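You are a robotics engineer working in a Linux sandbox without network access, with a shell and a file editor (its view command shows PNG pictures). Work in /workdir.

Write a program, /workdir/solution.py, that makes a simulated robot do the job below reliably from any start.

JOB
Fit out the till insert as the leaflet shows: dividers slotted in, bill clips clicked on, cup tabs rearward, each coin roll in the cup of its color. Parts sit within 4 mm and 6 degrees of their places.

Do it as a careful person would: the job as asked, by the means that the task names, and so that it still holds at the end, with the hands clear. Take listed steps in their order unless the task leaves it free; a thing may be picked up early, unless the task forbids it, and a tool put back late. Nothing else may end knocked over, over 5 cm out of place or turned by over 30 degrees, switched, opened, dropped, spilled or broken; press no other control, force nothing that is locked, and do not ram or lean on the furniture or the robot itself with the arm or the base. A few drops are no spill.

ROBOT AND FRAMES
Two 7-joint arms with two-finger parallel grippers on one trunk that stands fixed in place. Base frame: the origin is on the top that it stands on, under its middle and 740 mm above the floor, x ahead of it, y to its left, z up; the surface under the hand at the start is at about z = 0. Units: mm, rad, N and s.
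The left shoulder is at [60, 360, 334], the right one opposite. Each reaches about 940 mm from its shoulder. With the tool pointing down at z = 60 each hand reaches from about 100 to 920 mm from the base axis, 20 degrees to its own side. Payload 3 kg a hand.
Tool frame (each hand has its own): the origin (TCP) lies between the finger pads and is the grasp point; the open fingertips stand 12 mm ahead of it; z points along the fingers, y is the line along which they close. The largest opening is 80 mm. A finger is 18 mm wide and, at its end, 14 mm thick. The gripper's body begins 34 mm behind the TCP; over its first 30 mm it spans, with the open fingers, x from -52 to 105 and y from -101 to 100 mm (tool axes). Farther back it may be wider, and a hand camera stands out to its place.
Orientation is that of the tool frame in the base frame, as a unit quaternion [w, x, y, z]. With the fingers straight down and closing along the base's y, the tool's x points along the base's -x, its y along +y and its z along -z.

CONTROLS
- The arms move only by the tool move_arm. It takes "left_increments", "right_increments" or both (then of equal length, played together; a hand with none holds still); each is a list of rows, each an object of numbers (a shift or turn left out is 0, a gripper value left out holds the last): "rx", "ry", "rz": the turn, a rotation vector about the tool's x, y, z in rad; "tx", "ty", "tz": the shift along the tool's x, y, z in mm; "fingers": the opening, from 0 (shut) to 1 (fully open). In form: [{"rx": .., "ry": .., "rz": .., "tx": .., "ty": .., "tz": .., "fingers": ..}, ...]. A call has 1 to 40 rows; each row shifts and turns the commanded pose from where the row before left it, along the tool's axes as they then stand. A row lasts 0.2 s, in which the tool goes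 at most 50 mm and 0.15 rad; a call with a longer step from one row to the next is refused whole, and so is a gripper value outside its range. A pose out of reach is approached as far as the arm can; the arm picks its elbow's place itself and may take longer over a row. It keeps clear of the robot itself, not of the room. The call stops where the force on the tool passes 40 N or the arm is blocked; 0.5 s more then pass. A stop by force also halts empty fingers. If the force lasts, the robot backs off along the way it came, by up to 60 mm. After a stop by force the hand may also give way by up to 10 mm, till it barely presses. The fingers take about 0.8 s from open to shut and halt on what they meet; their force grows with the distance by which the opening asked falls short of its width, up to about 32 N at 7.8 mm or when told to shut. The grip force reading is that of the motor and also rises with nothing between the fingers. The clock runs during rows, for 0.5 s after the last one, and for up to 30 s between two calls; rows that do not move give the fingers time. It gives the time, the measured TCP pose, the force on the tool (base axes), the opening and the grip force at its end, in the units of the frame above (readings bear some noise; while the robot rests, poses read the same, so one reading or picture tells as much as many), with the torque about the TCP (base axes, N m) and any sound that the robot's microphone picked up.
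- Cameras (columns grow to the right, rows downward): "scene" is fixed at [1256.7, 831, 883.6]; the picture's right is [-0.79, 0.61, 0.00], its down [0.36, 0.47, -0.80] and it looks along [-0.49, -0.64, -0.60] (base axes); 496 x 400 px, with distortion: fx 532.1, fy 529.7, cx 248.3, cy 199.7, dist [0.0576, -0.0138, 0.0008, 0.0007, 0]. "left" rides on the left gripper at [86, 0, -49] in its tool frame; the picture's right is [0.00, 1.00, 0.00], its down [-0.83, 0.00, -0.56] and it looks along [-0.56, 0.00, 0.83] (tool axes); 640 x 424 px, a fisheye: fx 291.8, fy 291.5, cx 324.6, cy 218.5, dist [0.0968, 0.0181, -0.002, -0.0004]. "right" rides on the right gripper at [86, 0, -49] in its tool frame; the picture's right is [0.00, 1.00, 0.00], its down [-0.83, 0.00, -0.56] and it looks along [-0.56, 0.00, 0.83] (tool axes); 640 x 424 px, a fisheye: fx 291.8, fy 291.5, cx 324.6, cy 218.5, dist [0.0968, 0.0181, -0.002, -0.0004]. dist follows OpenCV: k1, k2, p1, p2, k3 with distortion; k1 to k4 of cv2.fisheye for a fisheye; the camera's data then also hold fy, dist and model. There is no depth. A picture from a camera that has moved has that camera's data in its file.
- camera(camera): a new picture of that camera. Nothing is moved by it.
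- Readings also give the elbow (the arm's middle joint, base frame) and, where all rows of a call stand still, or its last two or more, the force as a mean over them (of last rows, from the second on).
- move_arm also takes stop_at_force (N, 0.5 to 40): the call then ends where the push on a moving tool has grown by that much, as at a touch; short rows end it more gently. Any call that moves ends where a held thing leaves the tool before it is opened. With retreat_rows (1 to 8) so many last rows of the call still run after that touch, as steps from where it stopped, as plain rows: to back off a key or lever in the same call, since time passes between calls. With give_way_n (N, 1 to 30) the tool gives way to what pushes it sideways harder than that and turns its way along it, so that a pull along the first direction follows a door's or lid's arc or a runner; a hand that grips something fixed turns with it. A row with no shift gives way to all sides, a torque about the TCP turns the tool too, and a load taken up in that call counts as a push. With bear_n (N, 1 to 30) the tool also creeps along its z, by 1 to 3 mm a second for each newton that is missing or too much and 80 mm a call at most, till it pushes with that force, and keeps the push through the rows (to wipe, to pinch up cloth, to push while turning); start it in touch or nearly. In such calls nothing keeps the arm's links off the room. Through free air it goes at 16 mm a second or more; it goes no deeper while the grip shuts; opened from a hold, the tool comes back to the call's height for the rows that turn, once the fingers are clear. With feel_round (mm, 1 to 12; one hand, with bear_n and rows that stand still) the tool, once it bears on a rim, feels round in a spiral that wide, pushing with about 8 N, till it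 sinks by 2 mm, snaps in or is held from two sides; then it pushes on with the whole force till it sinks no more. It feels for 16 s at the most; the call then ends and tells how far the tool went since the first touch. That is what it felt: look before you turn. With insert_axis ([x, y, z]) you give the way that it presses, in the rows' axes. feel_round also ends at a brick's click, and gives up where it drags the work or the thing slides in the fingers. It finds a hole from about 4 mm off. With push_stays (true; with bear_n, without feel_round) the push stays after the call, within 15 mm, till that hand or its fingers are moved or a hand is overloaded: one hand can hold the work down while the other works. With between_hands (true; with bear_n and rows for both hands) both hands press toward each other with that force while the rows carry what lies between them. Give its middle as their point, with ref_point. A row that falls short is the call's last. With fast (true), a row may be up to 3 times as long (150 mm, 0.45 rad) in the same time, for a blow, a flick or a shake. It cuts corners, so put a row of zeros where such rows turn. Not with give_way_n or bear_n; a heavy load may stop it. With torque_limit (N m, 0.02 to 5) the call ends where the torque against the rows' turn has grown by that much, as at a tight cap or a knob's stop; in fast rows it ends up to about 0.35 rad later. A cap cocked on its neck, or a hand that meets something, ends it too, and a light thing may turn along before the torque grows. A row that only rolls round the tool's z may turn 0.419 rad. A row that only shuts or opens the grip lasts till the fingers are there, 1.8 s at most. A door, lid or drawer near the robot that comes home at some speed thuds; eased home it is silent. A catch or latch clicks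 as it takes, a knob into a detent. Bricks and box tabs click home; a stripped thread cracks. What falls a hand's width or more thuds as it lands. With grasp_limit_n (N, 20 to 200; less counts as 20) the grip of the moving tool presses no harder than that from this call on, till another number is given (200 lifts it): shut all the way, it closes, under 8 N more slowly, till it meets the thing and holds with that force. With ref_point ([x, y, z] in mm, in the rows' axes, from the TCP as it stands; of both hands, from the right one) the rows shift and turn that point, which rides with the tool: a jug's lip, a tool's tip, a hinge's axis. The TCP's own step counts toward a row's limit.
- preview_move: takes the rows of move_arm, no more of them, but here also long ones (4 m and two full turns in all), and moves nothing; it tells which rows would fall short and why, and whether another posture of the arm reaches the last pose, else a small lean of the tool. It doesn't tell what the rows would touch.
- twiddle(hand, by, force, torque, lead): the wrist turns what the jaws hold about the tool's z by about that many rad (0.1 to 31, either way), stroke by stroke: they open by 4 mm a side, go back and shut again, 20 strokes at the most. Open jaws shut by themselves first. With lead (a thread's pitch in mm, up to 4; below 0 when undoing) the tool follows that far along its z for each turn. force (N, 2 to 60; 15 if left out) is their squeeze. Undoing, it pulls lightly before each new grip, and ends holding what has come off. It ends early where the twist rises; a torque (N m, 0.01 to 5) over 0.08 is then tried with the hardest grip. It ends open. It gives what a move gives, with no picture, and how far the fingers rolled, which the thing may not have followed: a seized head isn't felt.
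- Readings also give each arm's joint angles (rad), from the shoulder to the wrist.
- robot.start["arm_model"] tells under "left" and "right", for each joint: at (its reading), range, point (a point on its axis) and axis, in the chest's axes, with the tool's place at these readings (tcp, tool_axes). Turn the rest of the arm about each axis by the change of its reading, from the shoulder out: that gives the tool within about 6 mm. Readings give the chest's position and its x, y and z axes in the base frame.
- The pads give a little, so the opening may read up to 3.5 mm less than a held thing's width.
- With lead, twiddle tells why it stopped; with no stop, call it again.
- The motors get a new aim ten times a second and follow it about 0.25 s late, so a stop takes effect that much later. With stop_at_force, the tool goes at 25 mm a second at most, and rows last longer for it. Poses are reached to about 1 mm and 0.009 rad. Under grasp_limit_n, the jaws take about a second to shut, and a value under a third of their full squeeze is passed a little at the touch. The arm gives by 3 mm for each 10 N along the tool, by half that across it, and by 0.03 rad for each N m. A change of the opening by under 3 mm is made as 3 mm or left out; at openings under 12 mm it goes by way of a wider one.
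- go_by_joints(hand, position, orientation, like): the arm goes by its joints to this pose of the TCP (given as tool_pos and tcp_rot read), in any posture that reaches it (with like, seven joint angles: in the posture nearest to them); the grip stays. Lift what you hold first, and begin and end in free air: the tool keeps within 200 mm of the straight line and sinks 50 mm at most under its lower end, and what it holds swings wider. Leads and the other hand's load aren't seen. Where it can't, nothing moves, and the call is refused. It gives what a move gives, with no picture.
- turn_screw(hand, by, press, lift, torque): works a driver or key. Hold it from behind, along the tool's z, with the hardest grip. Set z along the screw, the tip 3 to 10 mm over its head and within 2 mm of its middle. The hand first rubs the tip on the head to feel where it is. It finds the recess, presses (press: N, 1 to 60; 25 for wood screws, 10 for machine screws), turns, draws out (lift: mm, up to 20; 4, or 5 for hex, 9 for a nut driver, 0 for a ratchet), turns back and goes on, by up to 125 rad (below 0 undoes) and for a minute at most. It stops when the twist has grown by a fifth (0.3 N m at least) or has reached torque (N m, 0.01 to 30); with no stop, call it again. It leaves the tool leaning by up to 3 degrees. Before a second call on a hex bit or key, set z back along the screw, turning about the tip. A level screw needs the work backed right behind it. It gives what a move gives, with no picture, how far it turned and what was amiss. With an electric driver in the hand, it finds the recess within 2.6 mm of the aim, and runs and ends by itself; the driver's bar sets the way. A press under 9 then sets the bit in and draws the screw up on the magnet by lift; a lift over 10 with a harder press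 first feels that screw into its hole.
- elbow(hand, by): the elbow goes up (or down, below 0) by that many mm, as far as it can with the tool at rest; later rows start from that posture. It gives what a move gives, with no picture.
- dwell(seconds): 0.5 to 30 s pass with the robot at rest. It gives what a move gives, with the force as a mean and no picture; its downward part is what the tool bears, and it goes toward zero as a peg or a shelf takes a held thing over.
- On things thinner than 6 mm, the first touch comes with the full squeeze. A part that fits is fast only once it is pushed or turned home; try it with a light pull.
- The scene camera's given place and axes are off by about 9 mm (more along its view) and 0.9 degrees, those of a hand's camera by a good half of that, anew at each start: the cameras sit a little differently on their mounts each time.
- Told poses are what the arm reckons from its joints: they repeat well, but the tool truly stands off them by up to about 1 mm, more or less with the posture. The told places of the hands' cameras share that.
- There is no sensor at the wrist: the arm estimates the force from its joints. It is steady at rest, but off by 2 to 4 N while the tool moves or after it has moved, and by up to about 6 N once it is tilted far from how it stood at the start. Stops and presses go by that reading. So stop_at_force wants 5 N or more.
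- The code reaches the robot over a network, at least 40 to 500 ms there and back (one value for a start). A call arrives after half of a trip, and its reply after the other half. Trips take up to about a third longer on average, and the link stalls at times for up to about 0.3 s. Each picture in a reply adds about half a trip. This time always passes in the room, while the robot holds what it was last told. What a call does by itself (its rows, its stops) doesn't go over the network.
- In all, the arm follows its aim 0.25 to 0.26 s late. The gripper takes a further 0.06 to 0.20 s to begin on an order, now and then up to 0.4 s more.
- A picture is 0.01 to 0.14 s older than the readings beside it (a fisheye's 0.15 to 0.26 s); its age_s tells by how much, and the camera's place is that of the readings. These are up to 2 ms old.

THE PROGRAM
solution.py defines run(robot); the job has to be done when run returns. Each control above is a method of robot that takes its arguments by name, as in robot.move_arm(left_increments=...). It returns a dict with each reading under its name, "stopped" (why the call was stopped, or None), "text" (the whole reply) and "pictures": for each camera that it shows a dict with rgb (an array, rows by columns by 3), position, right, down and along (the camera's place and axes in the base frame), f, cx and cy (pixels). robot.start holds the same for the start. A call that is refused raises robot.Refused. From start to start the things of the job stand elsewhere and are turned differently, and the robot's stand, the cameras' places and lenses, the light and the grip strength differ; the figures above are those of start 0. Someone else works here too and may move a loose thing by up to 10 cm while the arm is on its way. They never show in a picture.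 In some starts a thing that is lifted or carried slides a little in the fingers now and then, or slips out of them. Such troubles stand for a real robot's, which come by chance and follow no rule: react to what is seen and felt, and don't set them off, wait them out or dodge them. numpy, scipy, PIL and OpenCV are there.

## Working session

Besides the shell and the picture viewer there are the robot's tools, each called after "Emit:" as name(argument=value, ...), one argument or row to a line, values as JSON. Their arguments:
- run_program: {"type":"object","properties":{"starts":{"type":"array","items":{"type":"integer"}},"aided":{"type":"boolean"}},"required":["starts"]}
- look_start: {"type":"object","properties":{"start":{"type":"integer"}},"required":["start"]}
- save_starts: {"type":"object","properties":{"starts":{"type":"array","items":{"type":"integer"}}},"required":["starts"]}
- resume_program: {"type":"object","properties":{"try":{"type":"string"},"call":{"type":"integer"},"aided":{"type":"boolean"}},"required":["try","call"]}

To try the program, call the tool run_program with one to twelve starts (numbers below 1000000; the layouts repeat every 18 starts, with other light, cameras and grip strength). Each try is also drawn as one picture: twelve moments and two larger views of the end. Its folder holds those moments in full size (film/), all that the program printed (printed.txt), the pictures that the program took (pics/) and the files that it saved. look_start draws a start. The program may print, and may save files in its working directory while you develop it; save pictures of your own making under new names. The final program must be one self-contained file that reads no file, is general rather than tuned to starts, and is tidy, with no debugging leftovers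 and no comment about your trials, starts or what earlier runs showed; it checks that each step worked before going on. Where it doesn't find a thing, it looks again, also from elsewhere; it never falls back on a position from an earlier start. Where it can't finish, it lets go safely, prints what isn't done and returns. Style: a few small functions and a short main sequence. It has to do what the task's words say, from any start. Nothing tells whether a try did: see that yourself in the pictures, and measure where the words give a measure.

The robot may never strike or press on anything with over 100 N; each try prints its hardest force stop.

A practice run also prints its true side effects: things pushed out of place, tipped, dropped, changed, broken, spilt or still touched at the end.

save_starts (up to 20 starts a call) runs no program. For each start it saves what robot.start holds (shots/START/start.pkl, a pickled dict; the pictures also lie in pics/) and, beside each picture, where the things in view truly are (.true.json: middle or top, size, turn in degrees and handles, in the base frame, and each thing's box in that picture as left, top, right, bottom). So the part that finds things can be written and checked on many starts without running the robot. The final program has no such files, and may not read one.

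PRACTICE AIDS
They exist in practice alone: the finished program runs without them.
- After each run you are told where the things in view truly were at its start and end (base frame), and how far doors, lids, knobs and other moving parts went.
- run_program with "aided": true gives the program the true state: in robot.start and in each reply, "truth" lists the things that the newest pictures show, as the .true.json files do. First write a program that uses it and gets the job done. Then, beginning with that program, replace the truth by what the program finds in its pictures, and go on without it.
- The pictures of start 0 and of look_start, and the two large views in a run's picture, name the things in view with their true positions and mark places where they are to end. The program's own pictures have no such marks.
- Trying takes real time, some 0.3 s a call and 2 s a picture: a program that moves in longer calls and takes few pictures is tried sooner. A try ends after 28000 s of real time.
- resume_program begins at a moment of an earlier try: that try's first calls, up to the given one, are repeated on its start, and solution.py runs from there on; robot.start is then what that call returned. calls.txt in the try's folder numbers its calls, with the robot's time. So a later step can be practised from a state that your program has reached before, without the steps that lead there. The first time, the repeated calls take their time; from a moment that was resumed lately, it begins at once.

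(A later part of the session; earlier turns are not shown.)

Emit:
run_program(
  starts=[1008,1009,1010,1011,1012,1013,1014,1015],
)

```text
start 1008: the program ran to its end; ended at 937 s after 583 calls; force stops 0; side effects: none; picture: runs/033_start1008/film.png
truly, at the start (base frame, mm): till insert middle [524.0, -50.0, 22.0], turned 90.0 degrees; long divider middle [416.0, 249.0, 22.0], turned 85.0 degrees; short divider middle [563.0, 123.0, 22.0], turned 175.0 degrees; short divider middle [567.0, 163.0, 22.0], turned 175.0 degrees; nickel cup middle [600.0, -327.0, 31.0], turned 89.0 degrees; nickel roll middle [471.0, -244.0, 15.0], turned 93.0 degrees; dime cup middle [605.0, -415.0, 31.0], turned 92.0 degrees; dime roll middle [502.0, 342.0, 13.0], turned 85.0 degrees; quarter cup middle [475.0, -421.0, 31.0], turned 95.0 degrees; quarter roll middle [497.0, 282.0, 16.0], turned 85.0 degrees; dollar cup middle [471.0, -333.0, 31.0], turned 98.0 degrees; dollar roll middle [601.0, -238.0, 18.0], turned 93.0 degrees; bill clip middle [607.0, 217.0, 27.0], turned 85.0 degrees; bill clip middle [612.0, 275.0, 27.0], turned 85.0 degrees; bill clip middle [600.0, 381.0, 12.0], turned -70.0 degrees; divider tray middle [533.0, 238.0, 17.0], turned 85.0 degrees
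truly, at the end (base frame, mm): till insert middle [524.0, -47.0, 22.0], turned 90.0 degrees; long divider middle [566.0, -47.0, 22.0], turned 90.0 degrees; short divider middle [484.0, -9.0, 22.0], turned -180.0 degrees; short divider middle [483.0, -86.0, 22.0], turned 0.0 degrees; nickel cup middle [619.0, -134.0, 31.0], turned 90.0 degrees; nickel roll middle [619.0, -132.0, 19.0], turned 90.0 degrees; dime cup middle [618.0, -76.0, 31.0], turned 91.0 degrees; dime roll middle [618.0, -77.0, 18.0], turned 91.0 degrees; quarter cup middle [618.0, -18.0, 31.0], turned 91.0 degrees; quarter roll middle [618.0, -19.0, 21.0], turned 90.0 degrees; dollar cup middle [618.0, 40.0, 31.0], turned 91.0 degrees; dollar roll middle [618.0, 40.0, 22.0], turned 90.0 degrees; bill clip middle [438.0, -125.0, 29.0], turned 90.0 degrees; bill clip middle [438.0, -47.0, 29.0], turned 90.0 degrees; bill clip middle [437.0, 30.0, 29.0], turned 90.0 degrees; coin cup tray middle [536.0, -333.0, 6.0], turned 93.0 degrees
Done.

start 1009: the program ran to its end; ended at 1304 s after 716 calls; force stops 0; side effects: none; picture: runs/033_start1009/film.png
truly, at the start (base frame, mm): till insert middle [538.0, 52.0, 22.0], turned 91.0 degrees; long divider middle [415.0, 340.0, 22.0], turned 91.0 degrees; short divider middle [574.0, 230.0, 22.0], turned -179.0 degrees; short divider middle [574.0, 270.0, 22.0], turned -179.0 degrees; nickel cup middle [582.0, -242.0, 31.0], turned 83.0 degrees; nickel roll middle [462.0, -145.0, 15.0], turned 87.0 degrees; dime cup middle [577.0, -329.0, 31.0], turned 86.0 degrees; dime roll middle [491.0, 441.0, 13.0], turned 91.0 degrees; quarter cup middle [447.0, -322.0, 31.0], turned 89.0 degrees; quarter roll middle [494.0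, 365.0, 16.0], turned -10.0 degrees; dollar cup middle [461.0, -220.0, 31.0], turned -99.0 degrees; dollar roll middle [592.0, -153.0, 18.0], turned 87.0 degrees; bill clip middle [506.0, 305.0, 14.0], turned -150.0 degrees; bill clip middle [615.0, 357.0, 14.0], turned -89.0 degrees; bill clip middle [602.0, 483.0, 11.0], turned 161.0 degrees; divider tray middle [533.0, 342.0, 17.0], turned 91.0 degrees
truly, at the end (base frame, mm): till insert middle [538.0, 53.0, 22.0], turned 91.0 degrees; long divider middle [580.0, 53.0, 22.0], turned 91.0 degrees; short divider middle [497.0, 91.0, 22.0], turned -179.0 degrees; short divider middle [498.0, 13.0, 22.0], turned -179.0 degrees; nickel cup middle [633.0, -32.0, 31.0], turned 91.0 degrees; nickel roll middle [634.0, -33.0, 19.0], turned -89.0 degrees; dime cup middle [633.0, 25.0, 31.0], turned 91.0 degrees; dime roll middle [633.0, 25.0, 17.0], turned 90.0 degrees; quarter cup middle [633.0, 83.0, 31.0], turned 91.0 degrees; quarter roll middle [631.0, 82.0, 20.0], turned 90.0 degrees; dollar cup middle [629.0, 142.0, 31.0], turned 91.0 degrees; dollar roll middle [631.0, 142.0, 22.0], turned 90.0 degrees; bill clip middle [453.0, -26.0, 29.0], turned 91.0 degrees; bill clip middle [451.0, 129.0, 29.0], turned 91.0 degrees; bill clip middle [452.0, 51.0, 29.0], turned 91.0 degrees; divider tray middle [532.0, 339.0, 17.0], turned 90.0 degrees
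Trying again: the clip is not in the hand.
Done.

start 1010: the program ran to its end; ended at 1029 s after 674 calls; force stops 0; side effects: none; picture: runs/033_start1010/film.png
truly, at the start (base frame, mm): till insert middle [543.0, 69.0, 22.0], turned 90.0 degrees; long divider middle [447.0, 350.0, 22.0], turned 90.0 degrees; short divider middle [605.0, 239.0, 22.0], turned -180.0 degrees; short divider middle [605.0, 279.0, 22.0], turned -180.0 degrees; nickel cup middle [578.0, -213.0, 31.0], turned 104.0 degrees; nickel roll middle [470.0, -148.0, 15.0], turned 90.0 degrees; dime cup middle [582.0, -311.0, 31.0], turned 66.0 degrees; dime roll middle [524.0, 451.0, 13.0], turned 90.0 degrees; quarter cup middle [465.0, -325.0, 31.0], turned 92.0 degrees; quarter roll middle [521.0, 342.0, 16.0], turned 130.0 degrees; dollar cup middle [465.0, -237.0, 31.0], turned 95.0 degrees; dollar roll middle [600.0, -148.0, 18.0], turned 90.0 degrees; bill clip middle [640.0, 337.0, 27.0], turned 90.0 degrees; bill clip middle [640.0, 395.0, 27.0], turned 90.0 degrees; bill clip middle [639.0, 453.0, 27.0], turned 90.0 degrees; divider tray middle [564.0, 351.0, 17.0], turned 90.0 degrees
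truly, at the end (base frame, mm): till insert middle [542.0, 69.0, 22.0], turned 90.0 degrees; long divider middle [589.0, 69.0, 22.0], turned -90.0 degrees; short divider middle [501.0, 107.0, 22.0], turned 180.0 degrees; short divider middle [502.0, 30.0, 22.0], turned -180.0 degrees; nickel cup middle [636.0, -17.0, 31.0], turned 90.0 degrees; nickel roll middle [638.0, -17.0, 19.0], turned 90.0 degrees; dime cup middle [636.0, 41.0, 31.0], turned 90.0 degrees; dime roll middle [636.0, 40.0, 18.0], turned 90.0 degrees; quarter cup middle [636.0, 98.0, 31.0], turned 90.0 degrees; quarter roll middle [635.0, 99.0, 20.0], turned 90.0 degrees; dollar cup middle [636.0, 157.0, 31.0], turned 90.0 degrees; dollar roll middle [637.0, 157.0, 22.0], turned 90.0 degrees; bill clip middle [456.0, -9.0, 29.0], turned 89.0 degrees; bill clip middle [456.0, 69.0, 29.0], turned 90.0 degrees; bill clip middle [456.0, 147.0, 29.0], turned 90.0 degrees; divider tray middle [564.0, 351.0, 17.0], turned 90.0 degrees
Trying again: the orange cup is not where it was.
Done.

start 1011: the program ran to its end; ended at 1153 s after 748 calls; force stops 0; side effects: none; picture: runs/033_start1011/film.png
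truly, at the start (base frame, mm): till insert middle [512.0, -56.0, 22.0], turned 86.0 degrees; long divider middle [364.0, 241.0, 22.0], turned 92.0 degrees; short divider middle [525.0, 135.0, 22.0], turned -178.0 degrees; short divider middle [524.0, 175.0, 22.0], turned -178.0 degrees; nickel cup middle [545.0, -337.0, 31.0], turned 86.0 degrees; nickel roll middle [420.0, -248.0, 15.0], turned 90.0 degrees; dime cup middle [530.0, -430.0, 31.0], turned 85.0 degrees; dime roll middle [438.0, 344.0, 13.0], turned 92.0 degrees; quarter cup middle [415.0, -425.0, 31.0], turned 92.0 degrees; quarter roll middle [419.0, 220.0, 16.0], turned 175.0 degrees; dollar cup middle [415.0, -337.0, 31.0], turned 95.0 degrees; dollar roll middle [550.0, -248.0, 18.0], turned 90.0 degrees; bill clip middle [557.0, 233.0, 27.0], turned 92.0 degrees; bill clip middle [578.0, 295.0, 14.0], turned 24.0 degrees; bill clip middle [625.0, 352.0, 19.0], turned -178.0 degrees; divider tray middle [481.0, 245.0, 17.0], turned 92.0 degrees
truly, at the end (base frame, mm): till insert middle [511.0, -55.0, 22.0], turned 86.0 degrees; long divider middle [552.0, -58.0, 22.0], turned 86.0 degrees; short divider middle [473.0, -14.0, 22.0], turned 176.0 degrees; short divider middle [468.0, -91.0, 22.0], turned 176.0 degrees; nickel cup middle [599.0, -148.0, 31.0], turned 86.0 degrees; nickel roll middle [600.0, -150.0, 19.0], turned 86.0 degrees; dime cup middle [602.0, -91.0, 31.0], turned 86.0 degrees; dime roll middle [603.0, -91.0, 17.0], turned 86.0 degrees; quarter cup middle [607.0, -32.0, 31.0], turned 87.0 degrees; quarter roll middle [606.0, -32.0, 20.0], turned -93.0 degrees; dollar cup middle [611.0, 26.0, 31.0], turned 86.0 degrees; dollar roll middle [611.0, 26.0, 22.0], turned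 86.0 degrees; bill clip middle [420.0, -126.0, 29.0], turned 87.0 degrees; bill clip middle [430.0, 28.0, 29.0], turned 86.0 degrees; bill clip middle [425.0, -50.0, 29.0], turned 86.0 degrees; coin cup tray middle [480.0, -340.0, 6.0], turned 90.0 degrees
Trying again: the clip is not in the hand.
Trying again: the grey roll is not in the hand.
Done.

start 1012: the program ran to its end; ended at 1159 s after 606 calls; force stops 0; side effects: none; picture: runs/033_start1012/film.png
truly, at the start (base frame, mm): till insert middle [504.0, 50.0, 22.0], turned 91.0 degrees; long divider middle [413.0, 340.0, 22.0], turned 90.0 degrees; short divider middle [570.0, 228.0, 22.0], turned 180.0 degrees; short divider middle [570.0, 268.0, 22.0], turned 180.0 degrees; nickel cup middle [609.0, -239.0, 31.0], turned 82.0 degrees; nickel roll middle [489.0, -143.0, 15.0], turned 86.0 degrees; dime cup middle [603.0, -327.0, 31.0], turned 85.0 degrees; dime roll middle [490.0, 440.0, 13.0], turned 90.0 degrees; quarter cup middle [473.0, -319.0, 31.0], turned 88.0 degrees; quarter roll middle [482.0, 353.0, 16.0], turned -169.0 degrees; dollar cup middle [479.0, -231.0, 31.0], turned 91.0 degrees; dollar roll middle [619.0, -151.0, 18.0], turned 86.0 degrees; bill clip middle [606.0, 325.0, 27.0], turned 90.0 degrees; bill clip middle [606.0, 383.0, 27.0], turned 90.0 degrees; bill clip middle [639.0, 544.0, 10.0], turned 17.0 degrees; divider tray middle [530.0, 340.0, 17.0], turned 90.0 degrees
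truly, at the end (base frame, mm): till insert middle [501.0, 53.0, 22.0], turned 91.0 degrees; long divider middle [544.0, 53.0, 22.0], turned 91.0 degrees; short divider middle [461.0, 91.0, 22.0], turned -179.0 degrees; short divider middle [461.0, 14.0, 22.0], turned -179.0 degrees; nickel cup middle [596.0, -33.0, 31.0], turned 91.0 degrees; nickel roll middle [597.0, -34.0, 19.0], turned -89.0 degrees; dime cup middle [596.0, 25.0, 31.0], turned 91.0 degrees; dime roll middle [596.0, 25.0, 17.0], turned 91.0 degrees; quarter cup middle [595.0, 83.0, 31.0], turned 90.0 degrees; quarter roll middle [595.0, 82.0, 20.0], turned -90.0 degrees; dollar cup middle [595.0, 142.0, 31.0], turned 91.0 degrees; dollar roll middle [596.0, 143.0, 22.0], turned 91.0 degrees; bill clip middle [416.0, -26.0, 29.0], turned 90.0 degrees; bill clip middle [415.0, 52.0, 29.0], turned 91.0 degrees; bill clip middle [414.0, 129.0, 29.0], turned 90.0 degrees; divider tray middle [530.0, 339.0, 17.0], turned 90.0 degrees
Done.

start 1013: the program ran to its end; ended at 989 s after 602 calls; force stops 0; side effects: none; picture: runs/033_start1013/film.png
truly, at the start (base frame, mm): till insert middle [507.0, 47.0, 22.0], turned 92.0 degrees; long divider middle [430.0, 338.0, 22.0], turned 91.0 degrees; short divider middle [589.0, 228.0, 22.0], turned -179.0 degrees; short divider middle [589.0, 268.0, 22.0], turned -179.0 degrees; nickel cup middle [595.0, -237.0, 31.0], turned 86.0 degrees; nickel roll middle [470.0, -148.0, 15.0], turned 90.0 degrees; dime cup middle [595.0, -325.0, 31.0], turned 89.0 degrees; dime roll middle [509.0, 323.0, 13.0], turned -113.0 degrees; quarter cup middle [465.0, -325.0, 31.0], turned 92.0 degrees; quarter roll middle [507.0,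 379.0, 16.0], turned 91.0 degrees; dollar cup middle [465.0, -237.0, 31.0], turned 95.0 degrees; dollar roll middle [600.0, -148.0, 18.0], turned 90.0 degrees; bill clip middle [623.0, 325.0, 27.0], turned 91.0 degrees; bill clip middle [623.0, 383.0, 27.0], turned 91.0 degrees; bill clip middle [562.0, 476.0, 19.0], turned -14.0 degrees; divider tray middle [548.0, 339.0, 17.0], turned 91.0 degrees
truly, at the end (base frame, mm): till insert middle [511.0, 48.0, 22.0], turned 91.0 degrees; long divider middle [553.0, 49.0, 22.0], turned 91.0 degrees; short divider middle [469.0, 85.0, 22.0], turned -178.0 degrees; short divider middle [471.0, 8.0, 22.0], turned -179.0 degrees; nickel cup middle [608.0, -37.0, 31.0], turned 91.0 degrees; nickel roll middle [608.0, -38.0, 19.0], turned 91.0 degrees; dime cup middle [606.0, 20.0, 31.0], turned 92.0 degrees; dime roll middle [606.0, 19.0, 18.0], turned -88.0 degrees; quarter cup middle [604.0, 80.0, 31.0], turned 92.0 degrees; quarter roll middle [604.0, 79.0, 20.0], turned 92.0 degrees; dollar cup middle [603.0, 137.0, 31.0], turned 91.0 degrees; dollar roll middle [604.0, 136.0, 22.0], turned 91.0 degrees; bill clip middle [427.0, -31.0, 29.0], turned 92.0 degrees; bill clip middle [425.0, 46.0, 29.0], turned 92.0 degrees; bill clip middle [423.0, 123.0, 29.0], turned 92.0 degrees; divider tray middle [547.0, 340.0, 17.0], turned 91.0 degrees
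Done.

start 1014: the program ran to its end; ended at 1093 s after 649 calls; force stops 0; side effects: none; picture: runs/033_start1014/film.png
truly, at the start (base frame, mm): till insert middle [470.0, 14.0, 22.0], turned 93.0 degrees; long divider middle [359.0, 298.0, 22.0], turned 90.0 degrees; short divider middle [518.0, 187.0, 22.0], turned -180.0 degrees; short divider middle [518.0, 227.0, 22.0], turned -180.0 degrees; nickel cup middle [578.0, -282.0, 31.0], turned -68.0 degrees; nickel roll middle [447.0, -199.0, 15.0], turned 88.0 degrees; dime cup middle [567.0, -380.0, 31.0], turned 87.0 degrees; dime roll middle [436.0, 399.0, 13.0], turned 90.0 degrees; quarter cup middle [437.0, -376.0, 31.0], turned 90.0 degrees; quarter roll middle [437.0, 339.0, 16.0], turned 90.0 degrees; dollar cup middle [448.0, -274.0, 31.0], turned -14.0 degrees; dollar roll middle [564.0, -199.0, 18.0], turned -83.0 degrees; bill clip middle [447.0, 284.0, 14.0], turned -156.0 degrees; bill clip middle [560.0, 292.0, 14.0], turned 104.0 degrees; bill clip middle [630.0, 410.0, 18.0], turned -171.0 degrees; coin cup tray middle [504.0, -293.0, 6.0], turned 88.0 degrees
truly, at the end (base frame, mm): till insert middle [468.0, 14.0, 22.0], turned 93.0 degrees; long divider middle [510.0, 16.0, 22.0], turned 93.0 degrees; short divider middle [426.0, 49.0, 22.0], turned -177.0 degrees; short divider middle [430.0, -27.0, 22.0], turned 3.0 degrees; nickel cup middle [567.0, -69.0, 31.0], turned 93.0 degrees; nickel roll middle [567.0, -68.0, 19.0], turned -87.0 degrees; dime cup middle [564.0, -10.0, 31.0], turned 93.0 degrees; dime roll middle [564.0, -10.0, 17.0], turned 94.0 degrees; quarter cup middle [560.0, 47.0, 31.0], turned 93.0 degrees; quarter roll middle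 [561.0, 48.0, 20.0], turned 93.0 degrees; dollar cup middle [557.0, 106.0, 31.0], turned 93.0 degrees; dollar roll middle [558.0, 106.0, 22.0], turned -85.0 degrees; bill clip middle [377.0, 86.0, 29.0], turned 93.0 degrees; bill clip middle [382.0, 9.0, 29.0], turned 93.0 degrees; bill clip middle [386.0, -69.0, 29.0], turned 93.0 degrees; divider tray middle [477.0, 297.0, 17.0], turned 90.0 degrees
Done.

start 1015: the program ran to its end; ended at 986 s after 630 calls; force stops 0; side effects: none; picture: runs/033_start1015/film.png
truly, at the start (base frame, mm): till insert middle [510.0, -44.0, 22.0], turned 90.0 degrees; long divider middle [412.0, 255.0, 22.0], turned 87.0 degrees; short divider middle [564.0, 136.0, 22.0], turned 177.0 degrees; short divider middle [566.0, 176.0, 22.0], turned 177.0 degrees; nickel cup middle [620.0, -327.0, 31.0], turned 93.0 degrees; nickel roll middle [470.0, -248.0, 15.0], turned 90.0 degrees; dime cup middle [595.0, -425.0, 31.0], turned 89.0 degrees; dime roll middle [485.0, 230.0, 13.0], turned -12.0 degrees; quarter cup middle [465.0, -425.0, 31.0], turned 92.0 degrees; quarter roll middle [491.0, 291.0, 16.0], turned 87.0 degrees; dollar cup middle [465.0, -337.0, 31.0], turned 95.0 degrees; dollar roll middle [600.0, -248.0, 18.0], turned 90.0 degrees; bill clip middle [604.0, 231.0, 27.0], turned 87.0 degrees; bill clip middle [650.0, 303.0, 14.0], turned 47.0 degrees; bill clip middle [561.0, 408.0, 16.0], turned -132.0 degrees; divider tray middle [529.0, 250.0, 17.0], turned 87.0 degrees
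truly, at the end (base frame, mm): till insert middle [511.0, -42.0, 22.0], turned 90.0 degrees; long divider middle [553.0, -42.0, 22.0], turned 90.0 degrees; short divider middle [470.0, -4.0, 22.0], turned -180.0 degrees; short divider middle [470.0, -81.0, 22.0], turned 0.0 degrees; nickel cup middle [605.0, -130.0, 31.0], turned 90.0 degrees; nickel roll middle [607.0, -130.0, 19.0], turned 90.0 degrees; dime cup middle [605.0, -70.0, 31.0], turned 90.0 degrees; dime roll middle [606.0, -68.0, 18.0], turned 90.0 degrees; quarter cup middle [605.0, -12.0, 31.0], turned 90.0 degrees; quarter roll middle [606.0, -13.0, 20.0], turned 91.0 degrees; dollar cup middle [604.0, 45.0, 31.0], turned 90.0 degrees; dollar roll middle [605.0, 44.0, 22.0], turned 90.0 degrees; bill clip middle [425.0, -120.0, 29.0], turned 90.0 degrees; bill clip middle [424.0, 35.0, 29.0], turned 90.0 degrees; bill clip middle [425.0, -42.0, 29.0], turned 90.0 degrees; coin cup tray middle [530.0, -340.0, 6.0], turned 90.0 degrees
Done.
```

```bash
cd /workdir; cat runs/033_start1010/printed.txt; ls runs/033_start1010 runs/033_start1010/film; ls runs/033_start1010/pics | grep png | head -30 | tr '\n' ' '; cmp solution.py final_v1.py && echo same; grep -h "truth long divider" runs/0[23]*_start*/log.txt | awk '$(NF-1)<0' | wc -l
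```

```text
Trying again: the orange cup is not where it was.
Done.
runs/033_start1010:
calls.txt
film
film.png
pics
printed.txt
solution.py

runs/033_start1010/film:
00_0s.png
01_24s.png
02_60s.png
03_144s.png
04_182s.png
05_254s.png
06_317s.png
07_439s.png
08_545s.png
09_683s.png
10_935s.png
11_1029s.png
000_left.png 000_right.png 000_scene.png 005_left.png 009_left.png 012_left.png 016_left.png 020_left.png 023_left.png 028_right.png 032_right.png 036_right.png 039_right.png 043_right.png 047_right.png 050_right.png 054_right.png 059_left.png 063_left.png 066_left.png 070_left.png 073_left.png 076_left.png 081_right.png 084_right.png 088_right.png 092_left.png 096_left.png 099_left.png 105_left.png same
1
```

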